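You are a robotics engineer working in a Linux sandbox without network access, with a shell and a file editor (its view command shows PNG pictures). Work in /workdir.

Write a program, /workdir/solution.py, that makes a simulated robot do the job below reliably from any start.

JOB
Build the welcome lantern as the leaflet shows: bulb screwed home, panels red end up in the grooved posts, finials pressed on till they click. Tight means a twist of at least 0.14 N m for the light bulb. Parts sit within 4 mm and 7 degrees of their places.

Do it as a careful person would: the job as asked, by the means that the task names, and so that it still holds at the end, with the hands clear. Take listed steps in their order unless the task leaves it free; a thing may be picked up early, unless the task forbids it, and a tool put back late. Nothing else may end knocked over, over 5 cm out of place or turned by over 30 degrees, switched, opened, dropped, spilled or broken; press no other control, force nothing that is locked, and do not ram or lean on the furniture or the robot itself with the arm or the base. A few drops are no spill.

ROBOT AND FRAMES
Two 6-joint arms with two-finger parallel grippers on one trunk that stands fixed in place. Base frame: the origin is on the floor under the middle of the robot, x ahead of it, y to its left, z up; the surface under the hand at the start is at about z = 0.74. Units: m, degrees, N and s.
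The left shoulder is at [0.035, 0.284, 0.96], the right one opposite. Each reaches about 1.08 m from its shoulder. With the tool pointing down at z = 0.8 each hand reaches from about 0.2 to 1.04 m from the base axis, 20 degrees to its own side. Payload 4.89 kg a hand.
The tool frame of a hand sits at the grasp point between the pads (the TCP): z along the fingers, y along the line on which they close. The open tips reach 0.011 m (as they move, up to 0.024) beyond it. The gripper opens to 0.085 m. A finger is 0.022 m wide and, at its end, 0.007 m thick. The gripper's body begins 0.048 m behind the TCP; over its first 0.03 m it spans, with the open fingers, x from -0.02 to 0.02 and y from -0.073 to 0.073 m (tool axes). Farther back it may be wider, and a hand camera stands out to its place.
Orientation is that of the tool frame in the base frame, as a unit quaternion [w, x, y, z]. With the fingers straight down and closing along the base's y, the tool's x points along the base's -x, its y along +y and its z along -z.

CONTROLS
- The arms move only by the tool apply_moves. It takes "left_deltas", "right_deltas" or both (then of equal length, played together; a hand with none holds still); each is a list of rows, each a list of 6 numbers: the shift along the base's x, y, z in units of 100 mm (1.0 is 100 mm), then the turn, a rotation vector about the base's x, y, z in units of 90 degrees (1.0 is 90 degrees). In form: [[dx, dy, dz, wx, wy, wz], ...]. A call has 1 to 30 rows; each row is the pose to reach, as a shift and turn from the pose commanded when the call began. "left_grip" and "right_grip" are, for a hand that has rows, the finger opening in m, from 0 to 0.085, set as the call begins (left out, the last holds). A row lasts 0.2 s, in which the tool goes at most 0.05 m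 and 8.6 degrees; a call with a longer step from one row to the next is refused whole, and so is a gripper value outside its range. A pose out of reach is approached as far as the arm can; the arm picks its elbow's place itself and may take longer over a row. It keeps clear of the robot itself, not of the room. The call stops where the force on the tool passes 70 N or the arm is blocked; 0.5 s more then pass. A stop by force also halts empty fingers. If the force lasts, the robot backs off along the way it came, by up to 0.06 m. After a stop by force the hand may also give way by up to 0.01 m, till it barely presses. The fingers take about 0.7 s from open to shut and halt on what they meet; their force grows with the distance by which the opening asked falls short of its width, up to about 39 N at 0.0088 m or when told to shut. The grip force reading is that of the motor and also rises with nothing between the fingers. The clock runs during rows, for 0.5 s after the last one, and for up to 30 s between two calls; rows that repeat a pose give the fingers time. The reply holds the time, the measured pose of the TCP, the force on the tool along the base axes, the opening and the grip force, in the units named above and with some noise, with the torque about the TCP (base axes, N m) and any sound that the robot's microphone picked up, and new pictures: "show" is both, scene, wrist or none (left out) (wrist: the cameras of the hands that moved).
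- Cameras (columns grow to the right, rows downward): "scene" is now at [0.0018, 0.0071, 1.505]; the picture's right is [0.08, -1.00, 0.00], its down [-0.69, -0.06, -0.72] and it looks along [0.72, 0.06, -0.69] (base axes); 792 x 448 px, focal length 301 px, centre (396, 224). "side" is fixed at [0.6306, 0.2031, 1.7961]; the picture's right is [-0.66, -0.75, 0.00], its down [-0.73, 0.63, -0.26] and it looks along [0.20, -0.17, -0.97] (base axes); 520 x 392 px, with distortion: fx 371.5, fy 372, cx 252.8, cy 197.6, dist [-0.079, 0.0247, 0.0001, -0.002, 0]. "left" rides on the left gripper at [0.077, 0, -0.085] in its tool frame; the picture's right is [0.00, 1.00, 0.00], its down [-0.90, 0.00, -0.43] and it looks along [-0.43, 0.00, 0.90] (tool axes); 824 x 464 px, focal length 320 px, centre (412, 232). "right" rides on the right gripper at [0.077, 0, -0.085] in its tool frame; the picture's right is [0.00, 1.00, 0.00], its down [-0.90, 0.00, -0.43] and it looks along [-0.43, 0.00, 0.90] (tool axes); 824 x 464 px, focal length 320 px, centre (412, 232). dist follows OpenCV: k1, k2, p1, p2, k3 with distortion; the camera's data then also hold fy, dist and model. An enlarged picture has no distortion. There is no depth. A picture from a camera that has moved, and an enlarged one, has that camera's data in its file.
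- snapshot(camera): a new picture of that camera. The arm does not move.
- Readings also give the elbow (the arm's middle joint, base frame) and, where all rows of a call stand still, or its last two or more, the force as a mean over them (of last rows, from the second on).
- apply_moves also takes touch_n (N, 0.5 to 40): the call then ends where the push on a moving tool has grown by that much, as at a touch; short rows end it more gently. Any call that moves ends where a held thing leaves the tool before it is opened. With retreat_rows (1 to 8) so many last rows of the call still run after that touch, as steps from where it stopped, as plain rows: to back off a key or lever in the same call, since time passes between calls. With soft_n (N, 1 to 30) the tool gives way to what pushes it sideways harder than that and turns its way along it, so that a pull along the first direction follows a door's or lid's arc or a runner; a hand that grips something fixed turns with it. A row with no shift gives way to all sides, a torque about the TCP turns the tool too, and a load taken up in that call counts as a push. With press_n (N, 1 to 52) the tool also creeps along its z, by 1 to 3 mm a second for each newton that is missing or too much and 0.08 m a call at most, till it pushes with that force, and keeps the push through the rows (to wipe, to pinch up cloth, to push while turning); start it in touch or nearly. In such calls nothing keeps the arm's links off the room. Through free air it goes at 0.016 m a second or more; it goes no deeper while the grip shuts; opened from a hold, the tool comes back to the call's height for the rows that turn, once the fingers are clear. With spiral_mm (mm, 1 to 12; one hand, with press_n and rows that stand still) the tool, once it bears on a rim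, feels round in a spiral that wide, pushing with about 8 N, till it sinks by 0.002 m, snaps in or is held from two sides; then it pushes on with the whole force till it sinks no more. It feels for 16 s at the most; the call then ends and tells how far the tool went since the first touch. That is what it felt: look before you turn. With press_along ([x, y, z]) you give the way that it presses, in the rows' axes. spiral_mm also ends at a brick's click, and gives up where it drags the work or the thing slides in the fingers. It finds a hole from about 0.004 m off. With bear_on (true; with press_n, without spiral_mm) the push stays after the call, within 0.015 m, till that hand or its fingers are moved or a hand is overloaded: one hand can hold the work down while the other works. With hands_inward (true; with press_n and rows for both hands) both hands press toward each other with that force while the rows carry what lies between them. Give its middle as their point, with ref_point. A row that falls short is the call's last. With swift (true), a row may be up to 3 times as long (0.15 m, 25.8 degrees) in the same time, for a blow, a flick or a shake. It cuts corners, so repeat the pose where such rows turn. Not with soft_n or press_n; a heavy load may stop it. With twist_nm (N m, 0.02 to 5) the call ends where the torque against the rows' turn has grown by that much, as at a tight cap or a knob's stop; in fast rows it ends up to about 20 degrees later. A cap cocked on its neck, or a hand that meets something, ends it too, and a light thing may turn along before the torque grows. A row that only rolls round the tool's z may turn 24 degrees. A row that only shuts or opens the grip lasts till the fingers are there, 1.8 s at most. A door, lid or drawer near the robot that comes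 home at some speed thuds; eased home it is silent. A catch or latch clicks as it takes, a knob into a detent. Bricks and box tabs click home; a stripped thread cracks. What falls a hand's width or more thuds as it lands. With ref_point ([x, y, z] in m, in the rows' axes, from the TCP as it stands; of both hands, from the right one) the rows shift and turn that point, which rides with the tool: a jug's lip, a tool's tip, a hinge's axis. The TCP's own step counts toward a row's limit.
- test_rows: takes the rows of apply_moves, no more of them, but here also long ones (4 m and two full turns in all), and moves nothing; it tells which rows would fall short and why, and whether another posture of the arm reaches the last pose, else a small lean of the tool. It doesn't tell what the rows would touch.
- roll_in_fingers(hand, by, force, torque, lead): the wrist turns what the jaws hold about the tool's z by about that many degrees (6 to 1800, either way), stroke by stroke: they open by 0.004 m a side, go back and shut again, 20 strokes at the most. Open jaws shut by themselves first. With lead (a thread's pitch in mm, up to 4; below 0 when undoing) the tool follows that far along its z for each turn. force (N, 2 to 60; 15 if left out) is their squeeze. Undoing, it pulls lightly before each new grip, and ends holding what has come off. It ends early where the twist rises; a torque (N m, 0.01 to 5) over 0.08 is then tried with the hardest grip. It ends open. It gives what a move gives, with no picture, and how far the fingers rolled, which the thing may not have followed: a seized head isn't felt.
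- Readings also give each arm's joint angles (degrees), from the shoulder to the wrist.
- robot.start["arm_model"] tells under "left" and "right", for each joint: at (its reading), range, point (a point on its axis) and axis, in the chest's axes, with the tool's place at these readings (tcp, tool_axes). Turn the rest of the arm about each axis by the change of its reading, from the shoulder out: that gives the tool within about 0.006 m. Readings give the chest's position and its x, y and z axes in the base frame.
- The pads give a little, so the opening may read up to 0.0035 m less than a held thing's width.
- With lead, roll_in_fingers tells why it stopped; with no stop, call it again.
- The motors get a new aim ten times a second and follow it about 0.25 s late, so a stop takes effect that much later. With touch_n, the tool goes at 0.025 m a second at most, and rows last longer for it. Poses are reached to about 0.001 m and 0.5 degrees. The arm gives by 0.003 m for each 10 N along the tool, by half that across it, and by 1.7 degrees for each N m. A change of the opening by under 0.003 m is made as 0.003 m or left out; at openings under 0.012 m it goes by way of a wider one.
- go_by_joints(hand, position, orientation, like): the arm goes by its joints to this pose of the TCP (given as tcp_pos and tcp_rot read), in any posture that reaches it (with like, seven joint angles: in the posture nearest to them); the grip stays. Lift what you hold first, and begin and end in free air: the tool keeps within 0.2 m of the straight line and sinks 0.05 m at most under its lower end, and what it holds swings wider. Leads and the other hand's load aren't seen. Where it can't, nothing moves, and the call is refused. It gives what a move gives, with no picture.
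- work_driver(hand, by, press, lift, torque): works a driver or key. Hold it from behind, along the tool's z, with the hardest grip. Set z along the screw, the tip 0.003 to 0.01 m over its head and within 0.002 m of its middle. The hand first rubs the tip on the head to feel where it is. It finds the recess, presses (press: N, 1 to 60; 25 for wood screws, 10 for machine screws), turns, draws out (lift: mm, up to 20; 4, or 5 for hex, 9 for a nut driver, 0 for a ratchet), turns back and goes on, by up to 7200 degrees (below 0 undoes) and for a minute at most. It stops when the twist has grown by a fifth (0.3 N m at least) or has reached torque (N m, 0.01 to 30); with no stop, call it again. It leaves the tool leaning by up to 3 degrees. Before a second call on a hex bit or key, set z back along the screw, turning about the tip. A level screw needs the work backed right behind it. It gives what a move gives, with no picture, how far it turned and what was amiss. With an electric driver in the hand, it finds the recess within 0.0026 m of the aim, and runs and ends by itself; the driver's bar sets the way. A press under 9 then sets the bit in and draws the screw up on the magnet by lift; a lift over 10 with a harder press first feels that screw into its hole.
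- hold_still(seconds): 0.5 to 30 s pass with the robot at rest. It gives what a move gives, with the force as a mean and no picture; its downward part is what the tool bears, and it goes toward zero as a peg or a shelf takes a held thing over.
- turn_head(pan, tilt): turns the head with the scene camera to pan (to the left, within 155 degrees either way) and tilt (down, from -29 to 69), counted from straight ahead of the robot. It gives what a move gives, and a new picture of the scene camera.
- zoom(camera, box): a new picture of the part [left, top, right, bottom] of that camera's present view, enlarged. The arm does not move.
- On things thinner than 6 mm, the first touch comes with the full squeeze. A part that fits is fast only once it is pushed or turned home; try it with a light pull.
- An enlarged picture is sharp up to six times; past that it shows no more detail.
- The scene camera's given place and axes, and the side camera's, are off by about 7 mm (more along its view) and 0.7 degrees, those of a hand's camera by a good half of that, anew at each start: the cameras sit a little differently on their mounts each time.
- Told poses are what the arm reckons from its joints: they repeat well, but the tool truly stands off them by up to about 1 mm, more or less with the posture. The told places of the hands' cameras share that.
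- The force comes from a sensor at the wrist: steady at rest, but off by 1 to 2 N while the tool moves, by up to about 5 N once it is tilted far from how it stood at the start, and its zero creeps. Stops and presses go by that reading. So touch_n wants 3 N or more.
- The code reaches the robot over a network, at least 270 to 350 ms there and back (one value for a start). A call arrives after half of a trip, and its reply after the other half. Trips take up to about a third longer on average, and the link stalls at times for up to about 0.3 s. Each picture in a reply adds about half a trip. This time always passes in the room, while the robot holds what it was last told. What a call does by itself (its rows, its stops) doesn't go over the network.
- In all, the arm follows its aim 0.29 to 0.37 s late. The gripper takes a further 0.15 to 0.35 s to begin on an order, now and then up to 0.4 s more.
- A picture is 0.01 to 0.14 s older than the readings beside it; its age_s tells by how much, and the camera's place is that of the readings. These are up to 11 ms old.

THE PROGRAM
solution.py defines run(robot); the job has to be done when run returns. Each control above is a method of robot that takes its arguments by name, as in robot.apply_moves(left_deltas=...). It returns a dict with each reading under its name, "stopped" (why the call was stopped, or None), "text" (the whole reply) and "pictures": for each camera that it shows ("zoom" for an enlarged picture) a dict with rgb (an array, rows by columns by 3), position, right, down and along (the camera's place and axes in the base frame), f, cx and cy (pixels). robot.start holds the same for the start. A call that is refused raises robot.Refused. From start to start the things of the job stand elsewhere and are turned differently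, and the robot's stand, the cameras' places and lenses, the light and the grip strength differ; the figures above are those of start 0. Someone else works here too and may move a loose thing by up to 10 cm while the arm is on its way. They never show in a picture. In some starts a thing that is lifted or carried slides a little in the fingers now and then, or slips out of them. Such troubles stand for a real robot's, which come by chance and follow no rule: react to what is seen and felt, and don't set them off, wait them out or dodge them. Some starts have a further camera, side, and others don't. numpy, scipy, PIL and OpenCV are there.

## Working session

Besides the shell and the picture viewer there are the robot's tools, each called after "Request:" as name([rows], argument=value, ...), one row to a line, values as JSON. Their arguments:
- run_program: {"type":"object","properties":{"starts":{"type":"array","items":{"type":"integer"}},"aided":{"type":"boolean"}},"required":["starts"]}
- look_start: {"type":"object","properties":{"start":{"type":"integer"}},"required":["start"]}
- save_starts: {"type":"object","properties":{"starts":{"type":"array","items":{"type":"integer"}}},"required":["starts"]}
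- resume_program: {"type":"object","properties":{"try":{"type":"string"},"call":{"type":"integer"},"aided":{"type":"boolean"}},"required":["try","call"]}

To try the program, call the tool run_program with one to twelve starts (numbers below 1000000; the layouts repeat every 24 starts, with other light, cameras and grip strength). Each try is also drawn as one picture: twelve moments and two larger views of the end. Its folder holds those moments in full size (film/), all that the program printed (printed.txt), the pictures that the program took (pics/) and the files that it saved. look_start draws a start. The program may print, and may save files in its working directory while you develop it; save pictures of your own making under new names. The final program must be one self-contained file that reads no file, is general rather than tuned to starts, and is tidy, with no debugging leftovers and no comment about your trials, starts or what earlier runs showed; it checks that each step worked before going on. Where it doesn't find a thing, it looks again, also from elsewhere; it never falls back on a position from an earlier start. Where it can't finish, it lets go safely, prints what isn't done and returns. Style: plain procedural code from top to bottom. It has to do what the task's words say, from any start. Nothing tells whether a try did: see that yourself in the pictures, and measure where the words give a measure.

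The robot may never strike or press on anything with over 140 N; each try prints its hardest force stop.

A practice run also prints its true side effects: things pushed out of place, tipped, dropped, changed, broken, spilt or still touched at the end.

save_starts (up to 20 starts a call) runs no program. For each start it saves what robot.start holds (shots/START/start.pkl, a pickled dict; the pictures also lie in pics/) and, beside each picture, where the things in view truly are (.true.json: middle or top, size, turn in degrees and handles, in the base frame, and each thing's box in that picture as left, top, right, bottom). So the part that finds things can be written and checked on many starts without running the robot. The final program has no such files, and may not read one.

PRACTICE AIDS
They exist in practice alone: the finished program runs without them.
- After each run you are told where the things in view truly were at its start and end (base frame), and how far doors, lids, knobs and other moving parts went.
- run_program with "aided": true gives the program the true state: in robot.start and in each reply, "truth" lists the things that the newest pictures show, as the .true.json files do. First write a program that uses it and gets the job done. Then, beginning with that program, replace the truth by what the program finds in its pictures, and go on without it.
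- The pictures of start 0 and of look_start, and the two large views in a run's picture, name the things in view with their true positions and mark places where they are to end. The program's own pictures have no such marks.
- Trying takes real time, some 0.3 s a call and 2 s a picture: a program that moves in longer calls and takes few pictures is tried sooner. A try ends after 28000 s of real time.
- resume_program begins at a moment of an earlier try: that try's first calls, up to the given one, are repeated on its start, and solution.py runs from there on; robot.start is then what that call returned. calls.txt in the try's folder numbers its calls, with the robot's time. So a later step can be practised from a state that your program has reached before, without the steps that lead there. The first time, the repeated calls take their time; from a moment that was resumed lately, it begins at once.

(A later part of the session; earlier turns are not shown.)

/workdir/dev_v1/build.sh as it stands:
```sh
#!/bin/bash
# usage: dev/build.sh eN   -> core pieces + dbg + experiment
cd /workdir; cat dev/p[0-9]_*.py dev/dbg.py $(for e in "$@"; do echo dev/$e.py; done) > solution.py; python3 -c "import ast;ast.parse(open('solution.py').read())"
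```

```bash
cd /workdir && cat dev/p5_handling.py
```

```text
# ---------------------------------------------------------------- choosing grips

STANDOFF = shift(z=-0.045)
SPINS = [turn(Z, a) for a in range(0, 360, 15)]
QUARTERS = [turn(Z, a) for a in range(0, 360, 90)]
# Round parts: the point that the pads take. Others: all such points, as poses with z toward the hand, and their costs.
GRIP_POINT = {"base": (0, 0, 0.016), "ring": (0, 0, 0.007), "bulb": (0, 0, 0), "finial": (0, 0, 0.016),
              "screw": (0, 0, -0.0445)}
HOLDS = {
    "post": [(shift(z=-depth) @ Q, 25 * (depth - 0.02)) for depth in (0.02, 0.045, 0.07, 0.1) for Q in QUARTERS],
    "panel": [(shift(z=-0.064) @ turn(Y, a) @ shift(x, 0, half - 0.012) @ Q, 25 * abs(x))
              for a, half in ((0, 0.064), (90, 0.049), (180, 0.064), (270, 0.049))
              for x in (0, -0.025, 0.025) for Q in QUARTERS[::2]],
    "frame": [(R @ shift(x, -0.0585, -0.004) @ Q, 25 * abs(x))
              for R in QUARTERS for x in (0, -0.018, 0.018) for Q in QUARTERS[::2]],
}
# How far the fingers may reach below the point that they take, and how far the tool may lean.
UNDERREACH = {"base": 0.012, "ring": 0.005, "bulb": 0.013, "post": 0.008, "panel": 0.012, "frame": 0.0032,
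              "finial": 0.0078, "screw": 0.02}
STEEPEST = {"post": 92, "panel": 98}
# How far a part is lifted to come free, and how high over its place it is lined up.
LIFT = {"post": 0.025, "panel": 0.03, "screw": 0.04}
HOVER = {"ring": 0.038, "bulb": 0.02, "post": 0.027, "panel": 0.156, "frame": 0.03, "finial": 0.021}
# How far from its final height a part may be when it counts as put in.
SEATED = {"ring": 0.004, "bulb": 0.005, "post": 0.004, "panel": 0.004, "frame": 0.004, "finial": 0.007}
# Where a part is aimed, beside its measured place, in one attempt after the other.
AIMS = [(0, 0), (0, 0), (0.0008, 0), (0, 0.0008), (-0.0008, 0), (0, -0.0008), (0, 0)]
# For each place in the lantern, the poses in which a part may sit there, in the base's own frame.
PLACES = {
    "ring": [SPINS],
    "bulb": [[shift(z=0.068) @ S for S in SPINS]],
    "post": [[Q @ shift(-0.055, -0.055, 0.13)] for Q in QUARTERS],
    "panel": [[Q @ shift(0, -0.055, 0.128) @ S for S in QUARTERS[::2]] for Q in QUARTERS],
    "frame": [[shift(z=0.138) @ Q for Q in QUARTERS]],
    "finial": [[Q @ shift(-0.055, -0.055, 0.138) @ S for S in SPINS] for Q in QUARTERS],
}


def gap_for(name):
    return WIDTH[kind_of(name)] + (0.014 if kind_of(name) in ("finial", "post") else 0.02)


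def taken_by(name, T):
    """What the fingers take: the part as it is or, if it is a bulb that stands on its head, the screw."""
    return "screw" if name == "bulb" and lean(T) > 140 else kind_of(name)


def grips_for(name, T, askew=False):
    """Tool poses that hold the part at T, and a cost for each. With askew it may turn a little in the fingers."""
    kind = taken_by(name, T)
    tilts = np.arange(-120, 121, 7.5) if kind == "post" else np.arange(-60, 61, 7.5)
    if kind in HOLDS:
        choices = [(T @ H @ pointing(0, tilt), cost + min(abs(tilt) / 60, 1) ** 2)
                   for H, cost in HOLDS[kind] for tilt in tilts]
    else:
        point, axis = apply(T, GRIP_POINT[kind]), T[:3, 2]
        along = heading(axis) if 20 < lean(T) < 160 else 0
        choices = [at(point, pointing(along + yaw, tilt)) for yaw in range(0, 360, 15) for tilt in tilts]
        limit = {"finial": 1.1, "bulb": 0.5}.get(kind, 0.1) if askew else 0.1
        choices = [(G, 2 * abs(G[:3, 1] @ axis)) for G in choices if abs(G[:3, 1] @ axis) < limit]
    grips, costs = map(np.array, zip(*choices))
    lowest = 0.011 * (abs(grips[:, 2, 0]) + abs(grips[:, 2, 2]))
    raised = np.maximum(lowest - np.minimum(UNDERREACH[kind], grips[:, 2, 3] - TABLE - 0.003), 0)
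    grips[:, :3, 3] += raised[:, None] * unit(Z - grips[:, 2:3, 1] * grips[:, :3, 1])
    grips = grips @ shift(z=(0.004 if kind == "screw" else 0.011) - fingertip(WIDTH[kind] - 0.002))
    if kind in ("bulb", "finial") and lean(T) > 30:
        costs = costs + ((grips @ turn(Y, -38))[:, :3, 2] @ T[:3, 2]) ** 4
    for G in bad_grips:
        alike = (np.linalg.norm(grips[:, :3, 3] - G[:3, 3], axis=1) < 0.012) & (grips[:, :3, 2] @ G[:3, 2] > 0.98)
        costs = costs + 1.5 * (alike & (abs(grips[:, :3, 1] @ G[:3, 1]) > 0.9))
    body = gripper_balls(gap_for(name))
    body = body[body[:, 2] < -0.04]
    clear = (distance_to(placed(grips, body[:, :3]), name, T) - body[:, 3]).min(1) > 0.002
    return grips[clear], costs[clear]


def strain(hand, T, steepest=62):
    """How awkward tool poses are for the arm; infinite where they are out of its reach."""
    Q = posture(hand, T)
    stretch, swing, roll = np.hypot(Q[:, 1], Q[:, 2]), np.degrees(Q[:, 4]), np.degrees(Q[:, 5])
    tilt = lean(np.reshape(T, (-1, 4, 4)) @ DOWN)
    cost = (tilt / 45) ** 2 + (np.maximum(stretch - 0.76, 0) / 0.045) ** 2 + (swing / 70) ** 4 + (roll / 170) ** 4
    cost += 2 * rise(SIDE[hand] * swing, 50, 56)
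    return np.where(within_reach(Q) & (tilt < steepest), cost, np.inf)


def crowding(hand, T, width, ignore):
    """A cost for how close the hand comes to things at these poses, open and on its way in."""
    room = np.min([clearance(hand, posture(hand, U), width, ignore, grazing=True, other=parked(OTHER[hand]))
                   for U in (T, T @ shift(z=-0.025))], 0)
    return np.where(room > 0.0008, (np.maximum(0.009 - room, 0) / 0.004) ** 2, np.inf)


def awkwardness(hand, T, width, ignore, steepest=62):
    """Strain and crowding together."""
    costs = strain(hand, T, steepest)
    costs[np.isfinite(costs)] += crowding(hand, T[np.isfinite(costs)], width, ignore)
    return costs


def choose(name, goals, hover, askew=False, hands=tuple(SIDE)):
    """The best hand, grip and goal (its index) for taking a part to one of the goals, given as (pose, cost)."""
    if not goals:
        return None
    kind, best = kind_of(name), (np.inf, None)
    poses, extra = map(np.array, zip(*goals))
    steepest = STEEPEST.get(kind, 62)
    for hand in hands:
        if hand in held:
            grips, costs, T = tool(hand)[None], np.zeros(1), tool(hand) @ held[hand][1]
        else:
            T = things[name]
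            grips, costs = grips_for(name, T, askew)
            costs = costs + sum(weight * strain(hand, poses, steepest) for weight, poses in (
                (1, grips), (0.05, grips @ STANDOFF), (0.05, shift(z=LIFT.get(kind, 0.015)) @ grips)))
            costs += 2 * max(-SIDE[hand] * T[1, 3], 0)
            grips, costs = grips[costs < np.inf], costs[costs < np.inf]
            if len(grips):
                costs += crowding(hand, grips, gap_for(name), [name, "spacer"] if kind == "frame" else [name])
        if not (costs < np.inf).any():
            continue
        ends = (poses[None] @ inv(T) @ grips[:, None]).reshape(-1, 4, 4)
        total = (costs[:, None] + extra).ravel() + sum(strain(hand, shift(z=z) @ ends, steepest) for z in (0, hover)) / 2
        order = np.argsort(total)
        for batch in np.array_split(order[:min(np.isfinite(total).sum(), 2000)], 10):
            if len(batch) and total[batch[0]] < best[0]:
                cost = total[batch] + crowding(hand, ends[batch], gap_for(name), [name, "base"] if kind == "ring" else [name])
                if cost.min() < best[0]:
                    k = batch[cost.argmin()]
                    best = (cost.min(), (hand, grips[k // len(poses)], k % len(poses)))
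    return best[1]


# ---------------------------------------------------------------- picking up and putting down

def pick_up(hand, name, grip):
    """From the standoff: closes the fingers on the part and lifts it."""
    kind = taken_by(name, things[name])
    near = grip @ shift(z=-0.02)
    touched = straight(hand, near, 0.008, touch_n=6)
    if not touched:
        settle(hand, near)
        touched = straight(hand, grip, 0.004, touch_n=6)
    if touched: log('   touched', (inv(grip) @ tool(hand))[:3, 3].round(4), force(hand)) #D
    if touched and apart(tool(hand), grip)[0] < 0.0035:
        touched = straight(hand, shift(z=0.0015) @ tool(hand))
    if not touched:
        set_grip(hand, 0)
    log('   closed on', name, opening(hand), now[hand + '_grip_force'], force(hand), 'off', (inv(grip) @ tool(hand))[:3, 3].round(4)); now['t grip'] = now['t'] #D
    if touched or not 0.6 * WIDTH[kind] < opening(hand) < WIDTH[kind] + (0.008 if kind in ("finial", "screw") else 0.002):
        bad_grips.append(grip)
        set_grip(hand, gap_for(name))
        straight(hand, grip @ STANDOFF)
        raise Trouble(f"the fingers did not close on the {kind}")
    T = things.pop(name)
    now.update({"taken from": T, "held width": WIDTH[kind]})
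    held[hand] = (name, shift(*(inv(tool(hand)) @ grip)[:3, 3] * [1, 0, 1]) @ inv(grip) @ T)
    straight(hand, shift(z=LIFT.get(kind, 0.015)) @ tool(hand), 0.006)


def nearer_hand(name):
    return min(SIDE, key=lambda hand: np.linalg.norm(things[name][:3, 3] - shoulder(hand)))


def take(name, goals, hover, askew=False):
    """Goes to a part, measures it and picks it up. Returns the hand, or None if no grip leads to a goal."""
    plan = choose(name, goals(), hover, askew)
    hand = plan[0] if plan else nearer_hand(name)
    for _ in SIDE:
        views = inspect(hand, name)
        plan = choose(name, goals(), hover, askew, [hand]) or choose(name, goals(), hover, askew, [OTHER[hand]])
        if plan is None or plan[0] == hand:
            break
        hand = plan[0]
    if plan is None:
        return None
    park(OTHER[hand])
    travel(hand, plan[1] @ STANDOFF, gap_for(name))
    views.append(take_picture(hand, extent(name, things[name])))
    examine(name, views)
    grip = min(grips_for(name, things[name], askew)[0], key=lambda G: np.dot(apart(G, plan[1]), (1, 0.002)))
    log('   grip', name, hand, fmt(grip @ DOWN), np.round(apart(grip, plan[1]), 4)) #D
    distance, angle = apart(grip, plan[1])
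    if distance > 0.012 or angle > 15:
        raise Trouble(f"the {kind_of(name)} has moved")
    straight(hand, grip @ STANDOFF)
    pick_up(hand, name, grip)
    return hand


def let_go(hand):
    name, grip = held.pop(hand)
    things[name] = tool(hand) @ grip
    set_grip(hand, gap_for(name))
    straight(hand, tool(hand) @ STANDOFF, 0.008)


def lower(hand, goal):
    """Lowers the hand till it touches; returns how far above the goal that is."""
    if tool(hand)[2, 3] - goal[2, 3] > 0.035:
        if straight(hand, shift(z=0.01) @ goal, 0.005, rest=0, touch_n=5):
            return tool(hand)[2, 3] - goal[2, 3]
    straight(hand, shift(z=-0.004) @ goal, 0.002, touch_n=4)
    return tool(hand)[2, 3] - goal[2, 3]


def free_spots(name, near, room):
    """Places on the table with that much room round them, nearest to the given point first."""
    grid = np.array([(x, y, TABLE + 0.01) for x in np.arange(0.58, 0.9, 0.01) for y in np.arange(-0.6, 0.61, 0.01)])
    grid = grid[(inland(grid) > (0.07 if name == "base" else 0.11)) & (distance_to_things(grid, [name]) > room)]
    return sorted(grid * [1, 1, 0] + TABLE * Z, key=lambda p: np.linalg.norm(p[:2] - near[:2]))


def set_down(hand, goals):
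    """Puts what the hand holds at one of the goals."""
    name = held[hand][0]
    plan = choose(name, goals, 0.015, hands=[hand])
    if plan is None:
        raise Trouble(f"there is no place to put the {kind_of(name)} down")
    P = goals[plan[2]][0]
    travel(hand, shift(z=0.015) @ P @ inv(held[hand][1]), step=0.02 if name == "base" else 0.036)
    left = lower(hand, P @ inv(held[hand][1]))
    log('   set down', name, fmt(P), 'left', round(left, 4)) #D
    let_go(hand)
    things[name] = P


def open_places(name, rest, avoid):
    """Goals at which a part rests in the open, away from the points to avoid, its top toward the nearer shoulder."""
    kind, goals = kind_of(name), []
    rolls = QUARTERS[::2] if lean(rest) == 0 or kind == "panel" else QUARTERS if kind == "post" else SPINS
    for hand in SIDE:
        spots = free_spots(name, np.array([0.7, 0.3 * SIDE[hand]]), 0.1 if kind in HOLDS else 0.06)
        for spot in itertools.islice((p for p in spots if np.linalg.norm(avoid - p, axis=1).min() > 0.06), 1):
            facing = heading(shoulder(hand) - spot)
            goals += [(shift(*spot) @ turn(Z, facing + a) @ rest @ S, bool(lean(rest)) * (a / 35) ** 2)
                      for a in range(-90, 91, 15) for S in rolls]
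    return goals


def lay_aside(name, avoid):
    """Lays a loose part in the open or, if it cannot be taken, pushes it toward there."""
    kind, T = kind_of(name), things[name]
    rest = RESTING[kind][int(taken_by(name, T) in ("frame", "screw") or kind == "finial" and lean(T) < 30)]
    goals = open_places(name, rest, avoid)
    hand = take(name, lambda: goals, 0.015, askew=True)
    if hand is None:
        shove(name)
    else:
        set_down(hand, goals)


def put_back(hand):
    """Puts a held part where it came from, or in the open. A post does not go back into its narrow hole."""
    name = held[hand][0]
    kind, lantern = kind_of(name), extent("base", now["base was"])
    standing = shift(z=-extent(name, UPRIGHT)[:, 2].min())
    goals = [(P, cost + 10) for P, cost in open_places(name, standing, lantern)]
    if lean(RESTING[kind][0]):
        goals += [(P, cost + 3) for P, cost in open_places(name, RESTING[kind][0], lantern)]
    set_down(hand, goals + [(now["taken from"], 0)] * (kind != "post"))


def free_places(kind):
    taken = {slot for name, (slot, _) in mounted.items() if kind_of(name) == kind}
    return [(slot, T) for slot, poses in enumerate(PLACES[kind]) if slot not in taken for T in poses]


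def bring_over(hand, places):
    """Brings the held part over the place, of those given as (pose, cost), that suits its seat in the fingers best."""
    name, grip = held[hand]
    kind = kind_of(name)
    park(OTHER[hand])
    goals = [(things["base"] @ T, cost) for T, cost in places]
    stay = [np.dot(apart(shift(z=HOVER[kind]) @ P, tool(hand) @ grip), (1, 0.001)) < 0.06 for P, _ in goals]
    plan = choose(name, [(P, cost - 2 * close) for (P, cost), close in zip(goals, stay)], HOVER[kind], hands=[hand])
    if plan is None:
        raise Trouble(f"the {kind} cannot be brought to its place")
    travel(hand, shift(z=HOVER[kind]) @ goals[plan[2]][0] @ inv(grip))
    return places[plan[2]][0]


def insert(hand, places):
    """Brings the held part to one of these places in the lantern and lets it go there."""
    name = held[hand][0]
    kind = kind_of(name)
    above = shift(z=HOVER[kind])
    place = bring_over(hand, places)
    for x, y in AIMS:
        for moves in range(3):
            if apart(tool(OTHER[hand]), parked(OTHER[hand]))[0] < 0.02:
                watch(hand)
            measure_held(hand)
            aim = shift(x, y) @ things["base"] @ place @ inv(held[hand][1])
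            distance, angle = apart(tool(hand), above @ aim)
            if distance < 0.005 and angle < 3 * (1 + moves):
                break
            place = bring_over(hand, places)
        else:
            continue
        for _ in range(2):
            try:
                straight(hand, above @ aim, 0.005)
                settle(hand, above @ aim)
                left = lower(hand, aim)
                break
            except InTheWay:
                straight(hand, above @ aim, 0.005)
                park(OTHER[hand])
                left = 1
        log('   lowered', name, 'left', round(left, 4), force(hand), 'side', ((tool(hand)[:3, 3] - aim[:3, 3]) * 1000).round(1)) #D
        if left < (0.006 if kind == "finial" else 0.003):
            let_go(hand)
            return
        straight(hand, above @ aim, 0.005)
    raise Trouble(f"the {kind} does not go into its place")


def seat_of(name):
    """The free place in the lantern in which the part sits, as (slot, pose in the base's frame), or None."""
    kind = kind_of(name)
    for slot, place in free_places(kind):
        offset, angle = difference(things["base"] @ place, things[name])
        if np.linalg.norm(offset[:2]) < 0.003 and abs(offset[2]) < SEATED[kind] and np.linalg.norm(angle) < 9:
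            return slot, place
    return None


def check_standing(hand, name):
    """Looks whether a part is where it was let go."""
    points = extent(name, things[name])
    views = [take_picture(h, points) for h in SIDE if h == hand or apart(tool(h), parked(h))[0] > 0.02]
    for view in views:
        del view["around"][name]
    fits = [refine(name, things[name], [view], UPRIGHT, (0.001, 0.001, 0.0005, 1, 1, 1), (10, 6, 3, 3)) for view in views]
    for view, fit in zip(views, fits): note('seated ' + name, view['hand'], view, [(name, fit[0])], fit[1]) #D
    T, share = max(fits, key=lambda fit: fit[1])
    if share < 0.5 or apart(T, things[name])[0] > 0.004:
        del things[name]
        raise Trouble(f"the {kind_of(name)} does not sit in its place")


def note_if_seated(name):
    """Counts the part as mounted if it sits in a free place of the lantern."""
    seat = seat_of(name)
    if seat:
        mounted[name] = seat
        place_base(things["base"])
    return bool(seat)


def mount(name):
    """Puts a part into the lantern. Where no grip leads there, it is first put where it can be taken better."""
    kind = kind_of(name)
    if seat_of(name):
        inspect(nearer_hand(name), name)
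        if note_if_seated(name):
            return
    places, stopgaps = [(T, 0) for _, T in free_places(kind)], []
    if kind == "post":
        # The far corners come first, so that no post has to be carried over another.
        places = [(T, 15 * (0.7 - apart(things["base"] @ T, things["post rack"])[0])) for T, _ in places]
        # If need be a post goes in with its grooves wrong, to be taken anew and turned.
        stopgaps = [(T @ Q, cost + 4) for T, cost in places for Q in QUARTERS[1:]]
    aims = places + stopgaps * int(lean(things[name]) > 15)
    hand = take(name, lambda: [(things["base"] @ T, cost) for T, cost in aims], HOVER[kind])
    if hand is None:
        return rescue_panel(name) if kind == "panel" else lay_aside(name, extent("base", things["base"]))
    insert(hand, places + stopgaps)
    check_standing(hand, name)
    note_if_seated(name)
```

```bash
cd /workdir && cat dev/p7_job.py; cat dev/e16.py; cat dev/build.sh
```

```text
# ---------------------------------------------------------------- the steps of the job

ORDER = ("ring", "bulb", "post", "panel", "frame", "finial")
BUILDING_SPOT = np.array([0.71, 0.0])


def upright_tool(point, name, width):
    """The hand and the pose, fingers straight down, that suit this point over a mounted part best."""
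    best = (np.inf, None, None)
    for hand in SIDE:
        poses = np.array([at(point, pointing(yaw)) for yaw in range(-90, 91, 15)])
        costs = awkwardness(hand, poses, width, [name]) + strain(hand, shift(z=0.04) @ poses)
        if costs.min() < best[0]:
            best = (costs.min(), hand, poses[costs.argmin()])
    if best[1] is None:
        raise Trouble(f"the {kind_of(name)} is out of reach")
    park(OTHER[best[1]])
    return best[1:]


def find_base_again(hand):
    """Measures the base after it was handled, which may have turned it."""
    B = things["base"]
    view = look_from_elsewhere(hand, "base", B, [])
    B, share = best_fit("base", [turn_about(B, a) for a in sorted(range(-32, 33, 4), key=abs)], [view], UPRIGHT,
                        (0.01, 0.01, 0, 0, 0, 5), (X, Y), 0.012)
    note('base again', hand, view, [('base', B)], share) #D
    if share < 0.55:
        del things["base"]
        raise Trouble("the base is not where it was seen")
    place_base(B)


def bring_base_near():
    """Sets the base where both hands reach all round the lantern."""
    small = {name: things.pop(name) for name in small_loose_parts()}
    spots = free_spots("base", BUILDING_SPOT, 0.12)
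    things.update(small)
    if not spots or farthest(spots[0]) > farthest(things["base"][:3, 3]) - 0.02:
        return
    for name, T in small.items():
        if np.linalg.norm((middle(name, T) - spots[0])[:2]) < 0.135:
            lay_aside(name, spots[0] + lattice(*[np.linspace(-0.11, 0.11, 5)] * 2, [0]))
    goals = [(at(spots[0] + 0.03 * Z, things["base"]), 0)]
    hand = take("base", lambda: goals, 0.015)
    if hand is not None:
        set_down(hand, goals)
        find_base_again(hand)


def farthest(point):
    return max(np.linalg.norm((point - shoulder(hand))[:2]) for hand in SIDE)


def bulb_height(hand):
    """How far the middle of the globe is above the base."""
    T = things["bulb"]
    view = look_from_elsewhere(hand, "bulb", T, [], SLANTED)
    seat = mounted.pop("bulb")
    place_base(things["base"])
    B, _ = fit_base(dict(view, around={}), 0.003)
    T, share = best_fit("bulb", [B @ shift(z=0.062)], [dict(view, around={"base": B})], UPRIGHT,
                        (0.0003, 0.0003, 0.005, 0, 0, 0), (Z, 0 * Z), 0.008)
    note('bulb height', hand, view, [('bulb', T)], share); log('   bulb height', T[2, 3] - B[2, 3]) #D
    mounted["bulb"] = seat
    place_base(things["base"])
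    return T[2, 3] - B[2, 3]


def tighten_bulb():
    """Screws the bulb in till it is tight, and looks whether it has gone down all the way."""
    hand, G = upright_tool(things["bulb"][:3, 3] + 0.004 * Z, "bulb", 0.06)
    travel(hand, shift(z=0.045) @ G, 0.06)
    straight(hand, shift(z=0.02) @ G)
    settle(hand, shift(z=0.02) @ G)
    stopped = straight(hand, G, 0.004, touch_n=6)
    for _ in range(5):
        stopped = stopped or call("roll_in_fingers", hand=hand, by=600, force=15, torque=0.22, lead=2.8)["stopped"]
    sunk = G[2, 3] - tool(hand)[2, 3]
    log('   screwed', stopped, sunk) #D
    straight(hand, shift(z=0.05) @ tool(hand), grip=0.06)
    find_base_again(hand)
    height = bulb_height(hand)
    mounted["bulb"] = (0, shift(z=height))
    place_base(things["base"])
    if "hold nothing" in (stopped or ""):
        del mounted["bulb"], things["bulb"]
        place_base(things["base"])
    if "torque asked for" not in (stopped or "") or height > 0.0635:
        raise Trouble("the bulb is not screwed home")


def press_finial(name):
    """Presses a finial with the shut fingertips, harder and harder, till it clicks."""
    hand, G = upright_tool(things[name][:3, 3] + (0.025 + fingertip(0)) * Z, name, 0)
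    travel(hand, shift(z=0.03) @ G, 0)
    set_grip(hand, 0)
    now["clicked"] = False
    high = lower(hand, G)
    for push in (12, 20, 28, 36, 44, 52, 52):
        if now["clicked"] or not -0.003 < high < 0.007:
            break
        play(hand, [tool(hand)] * 4, press_n=push)
    log('   pressed', name, 'first touch', round(high, 4), 'push', push, 'now', round(tool(hand)[2, 3] - G[2, 3], 4), now['clicked']) #D
    home = now["clicked"] or -0.003 < high < 0.007 and tool(hand)[2, 3] - G[2, 3] < 0.0008
    straight(hand, shift(z=0.03) @ G, 0.006)
    if not home:
        del mounted[name], things[name]
        place_base(things["base"])
        raise Trouble("a finial did not click")


def get_to_know_the_table():
    views = look_round(tries["survey"] > 1)
    things.clear()
    locate(views, NAMES[:5])
    for hand in SIDE:
        calibrate(hand)
    B = things["base"]
    things.clear()
    locate(views, NAMES)
    place_base(B if apart(B, things["base"])[0] < 0.01 else things["base"])


def look_again():
    """Finds what is lost, and what may have been pushed."""
    views = look_round(True)
    for name in [name for name in LARGE_THINGS if name in things and name not in mounted]:
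        things[name], share = best_fit(name, [things[name]], views, UPRIGHT, (0.003, 0.003, 0, 0, 0, 3), (X, Y), 0.006)
        log('  still there?', name, fmt(things[name]), round(share, 2)) #D
        if share < 0.62:
            del things[name]
    lost = [name for name in NAMES if name not in things and kind_of(name) in PLACES and name not in mounted]
    for name in small_loose_parts():
        del things[name]
    if "base" not in things:
        for name in mounted:
            things.pop(name, None)
        locate(views, ["base"])
    place_base(min((things["base"] @ Q for Q in QUARTERS), key=lambda B: apart(B, now["base was"])[1]))
    locate(views, NAMES, lost)


def next_step(last):
    """The next thing to do, as (title, function, arguments); None when all is done."""
    if "survey" not in done:
        return "survey", get_to_know_the_table, ()
    search = "search", look_again, ()
    if "base" not in things or last != "search" and any(name not in things for name in NAMES):
        return search
    if "base" not in done and not mounted and farthest(things["base"][:3, 3]) > 0.79 and tries["base"] < 5:
        return "base", bring_base_near, ()
    for kind in ORDER:
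        now["turn"] = kind
        names = [name for name in NAMES if kind_of(name) == kind]
        for name in names:
            if name in mounted and f"{name} fast" not in done and kind in ("bulb", "finial"):
                return (f"{name} fast", tighten_bulb, ()) if kind == "bulb" else (f"{name} fast", press_finial, (name,))
        loose = [name for name in names if name in things and name not in mounted]
        if loose:
            name = min(loose, key=lambda name: (not seat_of(name), tries[name] // 4))
            return name, mount, (name,)
        if any(name not in things for name in names):
            return search
    return None


def come_clear():
    """After a trouble: puts back what a hand holds, and draws both hands away."""
    for hand in SIDE:
        if hand not in held and opening(hand) < 0.08 and tool(hand)[2, 3] < TABLE + 0.35:
            straight(hand, shift(z=0.01) @ tool(hand) @ STANDOFF, 0.008, touch_n=10)
    for hand in list(held):
        try:
            park(OTHER[hand])
            put_back(hand)
        except Trouble:
            if hand in held:
                straight(hand, shift(z=-0.2) @ tool(hand), 0.005, touch_n=5)
                name = held[hand][0]
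                let_go(hand)
                del things[name]
    for hand in SIDE:
        try:
            park(hand)
        except Trouble:
            straight(hand, tool(hand) @ STANDOFF, 0.008, touch_n=10)


def run(robot):
    now.update(robot.start, robot=robot, table=shift(0.45, 0, TABLE))
    if RESUME: load_state(robot, RESUME) #D
    title = None
    while (step := next_step(title)) and tries[step[0]] < (30 if step[0] == "search" else 12):
        title, action, arguments = step
        tries[title] += 1
        log('=====', title, now['t']) #D
        try:
            action(*arguments)
            done.add(title)
        except Trouble as trouble:
            print(f"{title}: {trouble}")
            log('TROUBLE', title, trouble); call('zoom', camera='scene', box=[236, 90, 556, 290]) #D
            come_clear()
            if now.pop("base in doubt", False):
                del things["base"]
    come_clear()
    call('zoom', camera='scene', box=[296, 140, 496, 280]) #D
    undone = [name for name in NAMES if kind_of(name) in ORDER
              and (name not in mounted or kind_of(name) in ("bulb", "finial") and f"{name} fast" not in done)]
    print("Not done: " + ", ".join(undone) if undone else "The lantern is built.")
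# resume from one of these states (picked by the robot's time) and stop when the next kind comes up
STATES = ['024_start76/state_500', '024_start72/state_118', '024_start79/state_60', '024_start82/state_128', '025_start105/state_236']
_run, _next_step = run, next_step
def run(robot):
    global RESUME
    RESUME = min((f'/workdir/runs/{s}.pkl' for s in STATES), key=lambda p: abs(pickle.load(open(p, 'rb'))['t'] - robot.start['t']))
    log('RESUME', RESUME, robot.start['t']); _run(robot)
def next_step(last):
    kind = now.setdefault('until', now.get('turn')); step = _next_step(last)
    return step if now.get('turn') == kind else None
#!/bin/bash
# usage: dev/build.sh [eN ...]  -> pieces + dbg + experiments;  dev/build.sh final -> pieces without the lines marked #D
cd /workdir
if [ "$1" = final ]; then cat dev/p[0-9]_*.py | grep -v '#D$' > solution.py
else cat dev/p[0-9]_*.py dev/dbg.py $(for e in "$@"; do echo dev/$e.py; done) > solution.py; fi
python3 -c "import ast;ast.parse(open('solution.py').read())"
```

```bash
cd /workdir && cat dev/p1_core.py
```

```text
"""Builds the welcome lantern: ring, bulb, posts, panels, top frame, finials.

Poses are 4 x 4 matrices in the base frame; lengths are in metres, angles in degrees.
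"""
import collections
import contextlib
import functools
import itertools

import cv2
import numpy as np
from scipy.optimize import least_squares
from scipy.spatial.distance import cdist
from scipy.spatial.transform import Rotation

TABLE = 0.74
X, Y, Z = np.eye(3)
SIDE = {"left": 1, "right": -1}
OTHER = {"left": "right", "right": "left"}

# Arm: upper arm, forearm, sideways offset of the wrist, wrist link, wrist to TCP.
UPPER_ARM, FOREARM, WRIST_OFFSET, WRIST_LINK, TOOL = 0.425, 0.392, 0.134, 0.1, 0.242
ARM_SPAN = 0.808

# What is known at the moment: the robot, its newest readings, the things and what the hands hold.
now = {}
things = {}
mounted = {}
held = {}
# What went before: (name, pose) where a part was not found, tool poses at which a grip failed,
# postures that the robot would not take, and the steps tried and done.
doubted = []
bad_grips = []
barred = []
tries = collections.Counter()
done = set()


class Trouble(Exception):
    """A step did not work out."""


class InTheWay(Trouble):
    """The robot held an arm back from the other one."""


# ---------------------------------------------------------------- poses

def unit(v):
    return v / (np.linalg.norm(v, axis=-1, keepdims=True) + 1e-12)


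def shift(x=0.0, y=0.0, z=0.0):
    T = np.eye(4)
    T[:3, 3] = x, y, z
    return T


def turn(axis, degrees=1.0):
    T = np.eye(4)
    T[:3, :3] = Rotation.from_rotvec(np.asarray(axis, float) * degrees, degrees=True).as_matrix()
    return T


def at(point, T):
    """The orientation of T, put at this point."""
    T = T.copy()
    T[..., :3, 3] = point
    return T


def apply(T, points):
    return np.asarray(points, float) @ T[:3, :3].T + T[:3, 3]


def placed(poses, points):
    return points @ poses[:, :3, :3].transpose(0, 2, 1) + poses[:, None, :3, 3]


def difference(A, B):
    """Shift and rotation vector (degrees) that lead from pose A to pose B."""
    return B[:3, 3] - A[:3, 3], Rotation.from_matrix(B[:3, :3] @ A[:3, :3].T).as_rotvec(degrees=True)


def apart(A, B):
    return tuple(np.linalg.norm(v) for v in difference(A, B))


def heading(v):
    return np.degrees(np.arctan2(v[1], v[0]))


def lean(T):
    """Angle between the z axis of T and the upright."""
    return np.degrees(np.arccos(np.clip(T[..., 2, 2], -1, 1)))


def wrap(angle, period=360):
    return (angle + period / 2) % period - period / 2


def rise(values, low, high):
    return np.clip((values - low) / (high - low), 0, 1)


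DOWN = turn(Y, 180)
inv = np.linalg.inv


def pointing(yaw=0.0, tilt=0.0):
    """Fingers down, then leaning by tilt toward the heading yaw; with tilt > 0 the camera is on the low side."""
    return turn(Z, yaw) @ turn(Y, -tilt) @ DOWN


# ---------------------------------------------------------------- arm model

def shoulder(hand):
    return np.array([0.06, 0.42 * SIDE[hand], 0.96])


def posture(hand, T):
    """Arm postures for tool poses: pan, reach and height of the forearm's end, dip, swing and roll of the wrist."""
    T = np.reshape(T, (-1, 4, 4))
    if not len(T):
        return np.zeros((0, 6))
    wrist = T[:, :3, 3] - TOOL * T[:, :3, 2] - shoulder(hand)
    radius = np.maximum(np.hypot(wrist[:, 0], wrist[:, 1]), WRIST_OFFSET)
    pan = np.arctan2(wrist[:, 1], wrist[:, 0]) + SIDE[hand] * np.arcsin(WRIST_OFFSET / radius)
    M = Rotation.from_euler("z", -pan[:, None]).as_matrix() @ T[:, :3, :3] @ DOWN[:3, :3]
    dip = np.arctan2(M[:, 0, 2], M[:, 2, 2])
    swing = np.arcsin(np.clip(-M[:, 1, 2], -1, 1))
    roll = np.arctan2(M[:, 1, 0], M[:, 1, 1])
    reach = np.sqrt(radius ** 2 - WRIST_OFFSET ** 2) - WRIST_LINK * np.cos(dip)
    return np.stack([pan, reach, wrist[:, 2] + WRIST_LINK * np.sin(dip), dip, swing, roll], 1)


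def wrist_bend(Q):
    """The angle of the wrist's first joint, which ends at 273 degrees."""
    stretch = np.clip(np.hypot(Q[:, 1], Q[:, 2]), 0.1, ARM_SPAN)
    at_end = np.arccos((stretch ** 2 + FOREARM ** 2 - UPPER_ARM ** 2) / (2 * stretch * FOREARM))
    return 90 + np.degrees(at_end - np.arctan2(Q[:, 2], Q[:, 1]) - Q[:, 3])


def within_reach(Q, span=ARM_SPAN):
    stretch = np.hypot(Q[:, 1], Q[:, 2])
    dip, swing, roll = np.degrees(Q[:, 3:]).T
    allowed = np.all([(abs(Q - q) > (0.1, 0.05, 0.05, 0.15, 0.1, 0.3)).any(1) for q in barred], 0)
    return ((stretch < span) & (Q[:, 1] > 0.2) & (dip > -100) & (dip < 70) & (abs(swing) < 66) & (abs(roll) < 168)
            & (wrist_bend(Q) < 268) & allowed)


def arm_links(hand, Q):
    """Tool poses for postures, and points along the forearm and the wrist."""
    pan, reach, height, dip = Q[:, 0:1], Q[:, 1:2], Q[:, 2:3], Q[:, 3:4]
    out = np.cos(pan) * X + np.sin(pan) * Y
    inward = SIDE[hand] * (np.sin(pan) * X - np.cos(pan) * Y)
    stretch = np.minimum(np.hypot(reach, height), UPPER_ARM + FOREARM)
    raised = np.arctan2(height, reach) + np.arccos(
        np.clip((stretch ** 2 + UPPER_ARM ** 2 - FOREARM ** 2) / (2 * stretch * UPPER_ARM), -1, 1))
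    elbow = shoulder(hand) + UPPER_ARM * (np.cos(raised) * out + np.sin(raised) * Z)
    end = shoulder(hand) + reach * out + height * Z
    bend = end + WRIST_OFFSET * inward
    wrist = bend + WRIST_LINK * (np.cos(dip) * out - np.sin(dip) * Z)
    T = np.tile(np.eye(4), (len(Q), 1, 1))
    T[:, :3, :3] = (Rotation.from_euler("z", pan) * Rotation.from_euler("YXZ", Q[:, 3:])).as_matrix() @ DOWN[:3, :3]
    T[:, :3, 3] = wrist + TOOL * T[:, :3, 2]
    points = [elbow + (end - elbow) * k for k in (0.2, 0.4, 0.6, 0.8, 1)]
    return T, np.stack(points + [(end + bend) / 2, bend, 1.2 * bend - 0.2 * wrist, wrist], 1)


def fingertip(width):
    """How far the fingers reach beyond the TCP at this opening."""
    return np.sqrt(0.0575 ** 2 - (width / 2 - 0.0055) ** 2) - 0.033


@functools.cache
def gripper_balls(width):
    """The gripper and its camera as balls (x, y, z, radius) in the tool frame."""
    tip, y = fingertip(width), width / 2
    half = [(0.0075, y + 0.0035, tip - d, 0.0035) for d in (0.006, 0.013, 0.02, 0.027, 0.034)]
    half += [(0.003, y + 0.0035, tip - 0.0035, 0.0035), (0.01, y + 0.001, tip - 0.001, 0.0014),
             (0.01, y + 0.006, tip - 0.001, 0.0014), (0.002, y + 0.007, tip - 0.018, 0.006),
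             (0.002, y + 0.008, tip - 0.03, 0.007), (0.007, y + 0.008, tip - 0.044, 0.012),
             (0.006, y + 0.023, tip - 0.051, 0.009), (0.004, y / 2 + 0.037, -0.055, 0.014),
             (0.002, y / 4 + 0.043, -0.075, 0.018), (0, 0.015, -0.068, 0.02)]
    balls = [(a * x, b * y, z, r) for x, y, z, r in half for a in (-1, 1) for b in (-1, 1)]
    balls += [(0, 0, z, 0.042) for z in (-0.108, -0.14, -0.17, -0.2)] + [(0, 0, -0.26, 0.05)]
    return np.array(balls + [(0.081, 0, -0.095, 0.027), (0.058, 0, -0.12, 0.02)])


# ---------------------------------------------------------------- the things' bulk

# Boxes (middle, half size) in each kind's own frame. Origins: base and frame, middle of the top face;
# ring and finial, middle of the underside; bulb, middle of the globe; post and panel, middle of the top
# of the body; racks and leaflet, on the table. The z axis is the one that points up in the lantern.
BULK = {
    "base": [((0, 0, -0.015), (0.075, 0.075, 0.015)), ((0, 0, 0.013), (0.0145, 0.0145, 0.013))],
    "ring": [((0, 0, 0.007), (0.024, 0.024, 0.007))],
    "bulb": [((0, 0, 0), (0.019, 0.019, 0.02)), ((0, 0, -0.035), (0.01, 0.01, 0.015))],
    "post": [((0, 0, -0.065), (0.01, 0.01, 0.065)), ((0, 0, -0.137), (0.007, 0.007, 0.008)),
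             ((0, 0, 0.009), (0.0036, 0.0036, 0.009))],
    "panel": [((0, 0, -0.064), (0.049, 0.002, 0.064))],
    "frame": [((0, 0, -0.004), (0.075, 0.075, 0.004))],
    "finial": [((0, 0, 0.012), (0.0085, 0.0085, 0.012))],
    "post rack": [((0, 0, 0.011), (0.035, 0.125, 0.011))],
    "panel rack": [((0, 0, 0.012), (0.06, 0.1, 0.012))],
    "spacer": [((0, 0, 0.006), (0.07, 0.07, 0.006))],
    "leaflet": [((0.1, 0, 0.15), (0.1, 0.21, 0.15))],
}


# How thick things are where the fingers take them.
WIDTH = {"base": 0.029, "ring": 0.052, "bulb": 0.041, "screw": 0.014, "post": 0.02, "panel": 0.004, "frame": 0.033,
         "finial": 0.0185}


def kind_of(name):
    return name.rstrip("0123456789 ")


def small_loose_parts():
    return [name for name in things if kind_of(name) in ("ring", "bulb", "finial") and name not in mounted]


def bulk_balls(name, T):
    """Points on a thing's boxes as small balls, placed by T."""
    points = []
    for middle, half in BULK[kind_of(name)]:
        steps = [np.linspace(-h, h, int(h / 0.012) + 2) for h in half]
        points += [np.add(middle, p) for p in itertools.product(*steps)]
    return np.c_[apply(T, points), np.zeros(len(points))]


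def distance_to(points, name, T):
    """Distance of points from a thing at T; below zero inside it."""
    local = T[:3, :3].T @ points.reshape(-1, 3).T - (T[:3, 3] @ T[:3, :3])[:, None]
    beyond = [abs(local - np.reshape(centre, (3, 1))) - np.reshape(half, (3, 1)) for centre, half in BULK[kind_of(name)]]
    gaps = [np.sqrt((np.maximum(b, 0) ** 2).sum(0)) + np.minimum(b.max(0), 0) for b in beyond]
    return np.min(gaps, 0).reshape(points.shape[:-1])


def distance_to_things(points, ignore=()):
    """Distance of each point from the nearest thing that is not ignored."""
    gap = np.full(points.shape[:-1], 1.0)
    for name, T in things.items():
        if name not in ignore:
            gap = np.minimum(gap, distance_to(points, name, T))
    return gap


def inland(points):
    """How far points are behind the table's front edge."""
    return apply(inv(now["table"]), points)[..., 0]


def distance_to_table(points):
    return np.maximum(points[..., 2] - TABLE, -inland(points))


def parked(hand):
    return at((0.42, 0.58 * SIDE[hand], 1.1), pointing())


def arm_balls(hand, T, width=0.085):
    """The whole arm as balls in the base frame, with its tool at T."""
    balls, links = gripper_balls(width), arm_links(hand, posture(hand, T))[1][0]
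    return np.vstack([np.c_[apply(T, balls[:, :3]), balls[:, 3]], np.c_[links, np.full(len(links), 0.06)]])


def clearance(hand, Q, width, ignore=(), load=None, grazing=False, other=None):
    """For each posture, the room left round the arm, the gripper and the load (balls in the tool frame).

    With grazing, fingers and load may come close to the table. The other arm counts where it is now, or with
    its tool at the pose given.
    """
    if not len(Q):
        return np.zeros(0)
    T, links = arm_links(hand, Q)
    balls = gripper_balls(width) if load is None else np.vstack([gripper_balls(width), load])
    centres = np.concatenate([placed(T, balls[:, :3]), links], 1)
    radii = np.r_[balls[:, 3], np.full(links.shape[1], 0.07)]
    stout = radii > 0.011
    room = np.minimum(distance_to_things(centres, ignore) - radii,
                      (distance_to_table(centres) - radii) * np.where(grazing & ~stout, 6, 1)).min(1)
    arm = arm_balls(OTHER[hand], tool(OTHER[hand]) if other is None else other)
    arm = arm[arm[:, 3] > 0.011]
    gaps = (cdist(centres[:, stout].reshape(-1, 3), arm[:, :3]) - arm[:, 3]).min(1).reshape(len(Q), -1) - radii[stout]
    return np.minimum(room, gaps.min(1) - 0.05)


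# ---------------------------------------------------------------- moving

def call(control, **arguments):
    """Uses one of the robot's controls and keeps its readings."""
    try:
        reply = getattr(now["robot"], control)(**arguments)
    except now["robot"].Refused as refusal:
        raise Trouble(f"{control} was refused: {refusal}") from refusal
    now.update(reply)
    now["clicked"] = now.get("clicked") or any(word in reply["text"] for word in ("heard: snap", "heard: click"))
    if 'heard' in reply['text'] or reply['stopped'] and 'as much as was asked' not in reply['stopped']: log('      >', control, now['t'], reply['stopped'], [l for l in reply['text'].split('\n') if 'heard' in l]) #D
    if 'out of reach' in reply['text']: log(fmt(tool('left') @ DOWN), fmt(tool('right') @ DOWN), '      >', [l[:200] for l in reply['text'].split('\n') if 'out of reach' in l]) #D
    return reply


def tool(hand):
    w, x, y, z = now[hand + "_tcp_rot"]
    T = shift(*now[hand + "_tcp_pos"])
    T[:3, :3] = Rotation.from_quat([x, y, z, w]).as_matrix()
    return T


def opening(hand):
    return float(now[hand + "_width"])


def force(hand):
    return np.array(now[hand + "_force"], float)


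def play(hand, poses, grip=None, **options):
    """Runs through these poses, one a row. Returns why the robot stopped early, or None."""
    for first in range(0, len(poses), 30):
        start = tool(hand)
        steps = [difference(start, T) for T in poses[first:first + 30]]
        arguments = {hand + "_deltas": [[float(v) for v in np.r_[d * 10, w / 90]] for d, w in steps]}
        if grip is not None and first == 0:
            arguments[hand + "_grip"] = float(grip)
        stopped = call("apply_moves", **arguments, **options)["stopped"]
        if hand in held and ("left the tool" in (stopped or "") or opening(hand) < now["held width"] / 2):
            log('SLIP', held[hand][0], 'at', fmt(tool(hand) @ held[hand][1]), 'after', round(now['t'] - now['t grip'], 1), 's') #D
            raise Trouble(f"the {kind_of(held.pop(hand)[0])} slipped out of the fingers")
        if "would meet the other arm" in now["text"]:
            raise InTheWay("the arms are in each other's way")
        if stopped:
            return stopped
    return None


def between(A, B, step):
    """Poses from A to B, at most step and 6 degrees apart."""
    d, w = difference(A, B)
    n = int(max(np.linalg.norm(d) / step, np.linalg.norm(w) / 6)) + 1
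    return [at(A[:3, 3] + d * k / n, turn(w, k / n) @ A) for k in range(1, n + 1)]


def straight(hand, goal, step=0.02, rest=1, grip=None, **options):
    """A straight move with rows of at most that length, then some rows of rest."""
    return play(hand, between(tool(hand), goal, step) + [goal] * rest, grip, **options)


def settle(hand, goal):
    """Takes up what the arm still lacks of a pose in free air."""
    for _ in range(3):
        distance, angle = apart(tool(hand), goal)
        if distance < 0.0003 and angle < 0.15:
            return
        straight(hand, goal)


def set_grip(hand, width):
    play(hand, [tool(hand)] * 4, width)


def hazard(points):
    """How bad it would be to lose a load at these points: high up, near the table's edge or over the lantern's opening."""
    inward = abs(apply(inv(things["base"]), points)[..., :2]).max(-1) if "base" in things else 1
    return 10 * (points[..., 2] - TABLE) + 30 * rise(-inland(points), -0.14, 0) ** 2 + 6 * rise(-inward, -0.065, -0.045)


def through(*corners):
    """Postures in small steps from one of these to the next."""
    return np.vstack([np.linspace(p, q, int(np.max(abs(q - p) * [70, 100, 100, 25, 25, 15])) + 2)
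                      for p, q in zip(corners, corners[1:])])


def ways_out(hand, q, width, load):
    """Short ways from a posture into the open: straight on, or after a step aside, raised, and then to some side."""
    def via(q, up, pan=0.0, back=0.0):
        height = min(q[2] + up, 0.6)
        return np.r_[q[0] + pan, min(max(q[1] - back, 0.25), np.sqrt(ARM_SPAN ** 2 - height ** 2)), height, q[3:]]

    near = np.array([via(q, 0.01, pan, back) for pan in (0, -0.04, 0.04) for back in (0, -0.03, 0.03)])
    aside = near[clearance(hand, near, width, load=load, grazing=True).argmax()]
    sides = [(0, 0), (0, 0.12)] if load is None else list(itertools.product((0, -0.12, 0.12), (0, -0.08, 0.08)))
    return [through(q, p, via(p, up), via(p, up, *side))
            for p in (q, aside) for up in (0, 0.02, 0.05, 0.09, 0.15, 0.23, 0.32) for side in sides]


def route(hand, goal, width):
    """Postures along a short free way to the goal; with a load, along the one with the least hazard."""
    first, last = posture(hand, tool(hand))[0], posture(hand, goal)[0]
    load = bulk_balls(*held[hand]) if hand in held else None
    ends = clearance(hand, np.array([first, last]), width, load=load)
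    centre = np.zeros((1, 3)) if load is None else load[:, :3].mean(0, keepdims=True)

    def cost(path):
        weights = 1 if load is None else 1 + hazard(path[..., 1:, :])
        return (np.linalg.norm(np.diff(path, axis=-2), axis=-1) * weights).sum(-1)

    def shortfall(Q):
        path = arm_links(hand, Q)[0][:, :3, 3]
        wanted = np.minimum(ends[0] + 0.3 * np.linalg.norm(path - tool(hand)[:3, 3], axis=1),
                            ends[1] + 0.3 * np.linalg.norm(path - goal[:3, 3], axis=1))
        room = clearance(hand, Q, width, load=load)
        if wrist_bend(Q).max() > 271 or room.min() < min(0.008, ends.min() - 0.001):
            return np.inf
        return max((np.minimum(wanted - 0.003, 0.03) - room).max(), 0)

    legs = [ways_out(hand, q, width, load) for q in (first, last)]
    leaving, arriving = [[placed(arm_links(hand, Q)[0], centre)[:, 0] for Q in ways] for ways in legs]
    crossings = np.linspace(np.array([path[-1] for path in leaving])[:, None], [path[-1] for path in arriving], 9, axis=2)
    costs = cost(crossings) + np.add.outer([1.2 * cost(path) for path in leaving], [1.2 * cost(path) for path in arriving])
    if load is not None:
        lower_half = min(np.ptp(apply(T, load[:, :3])[:, 2]) for T in (tool(hand), goal)) / 2
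        costs += 2 * (distance_to_things(crossings[:, :, 1:-1] - lower_half * Z) < 0.03).any(2)
    leg_shortfall = functools.cache(lambda end, k: shortfall(legs[end][k]))
    best, offered, checks = (np.inf, None), 0, 0
    for i, j in zip(*np.unravel_index(np.argsort(costs, axis=None, kind="stable"), costs.shape)):
        offered += leg_shortfall(0, i) < best[0] and leg_shortfall(1, j) < best[0]
        # The longer the search lasts, the more of the ways on offer are passed over.
        if offered > checks + checks ** 2 // 60:
            crossing, checks = through(legs[0][i][-1], legs[1][j][-1]), checks + 1
            worst = max(shortfall(crossing[::2]), leg_shortfall(0, i), leg_shortfall(1, j))
            if worst < best[0]:
                best = (worst, np.vstack([legs[0][i], crossing, legs[1][j][::-1]]))
        if best[0] == 0:
            break
    if best[1] is None:
        raise Trouble("no free way for the " + hand + " hand")
    return best[1]


def travel(hand, goal, grip=None, step=0.036):
    """Takes the hand through free air to a pose."""
    if not within_reach(posture(hand, goal), ARM_SPAN + 0.005)[0]:
        raise Trouble("a pose is out of reach")
    poses = np.concatenate([[tool(hand)], arm_links(hand, route(hand, goal, max(opening(hand), grip or 0)))[0]])
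    pieces = [difference(A, B) for A, B in zip(poses, poses[1:])]
    clock = np.cumsum([0] + [max(np.linalg.norm(d) / step, np.linalg.norm(w) / 7.5, 1e-6) for d, w in pieces])
    ease = [0.3, 0.9] if clock[-1] > 2 else []
    times = np.linspace(sum(ease[1:]), clock[-1] - sum(ease[1:]), int(clock[-1] - 2 * sum(ease[1:])) + 2)[1:]
    rows = []
    for t in ease + list(times) + [clock[-1] - e for e in ease[:1]]:
        k = min(np.searchsorted(clock, t, side="right"), len(pieces)) - 1
        part = (t - clock[k]) / (clock[k + 1] - clock[k])
        rows.append(at(poses[k][:3, 3] + pieces[k][0] * part, turn(pieces[k][1], part) @ poses[k]))
    stopped = play(hand, rows + [goal] * 2, grip)
    distance, angle = apart(tool(hand), goal)
    if stopped:
        raise Trouble(f"the {hand} hand did not arrive: {stopped}")
    if distance > 0.008 or angle > 3:
        if apart(goal, parked(hand))[0] > 0.1:
            barred.append(posture(hand, goal)[0])
        raise Trouble(f"the {hand} hand fell short of its goal")


def park(hand):
    if apart(tool(hand), parked(hand))[0] > 0.02:
        travel(hand, parked(hand))
```

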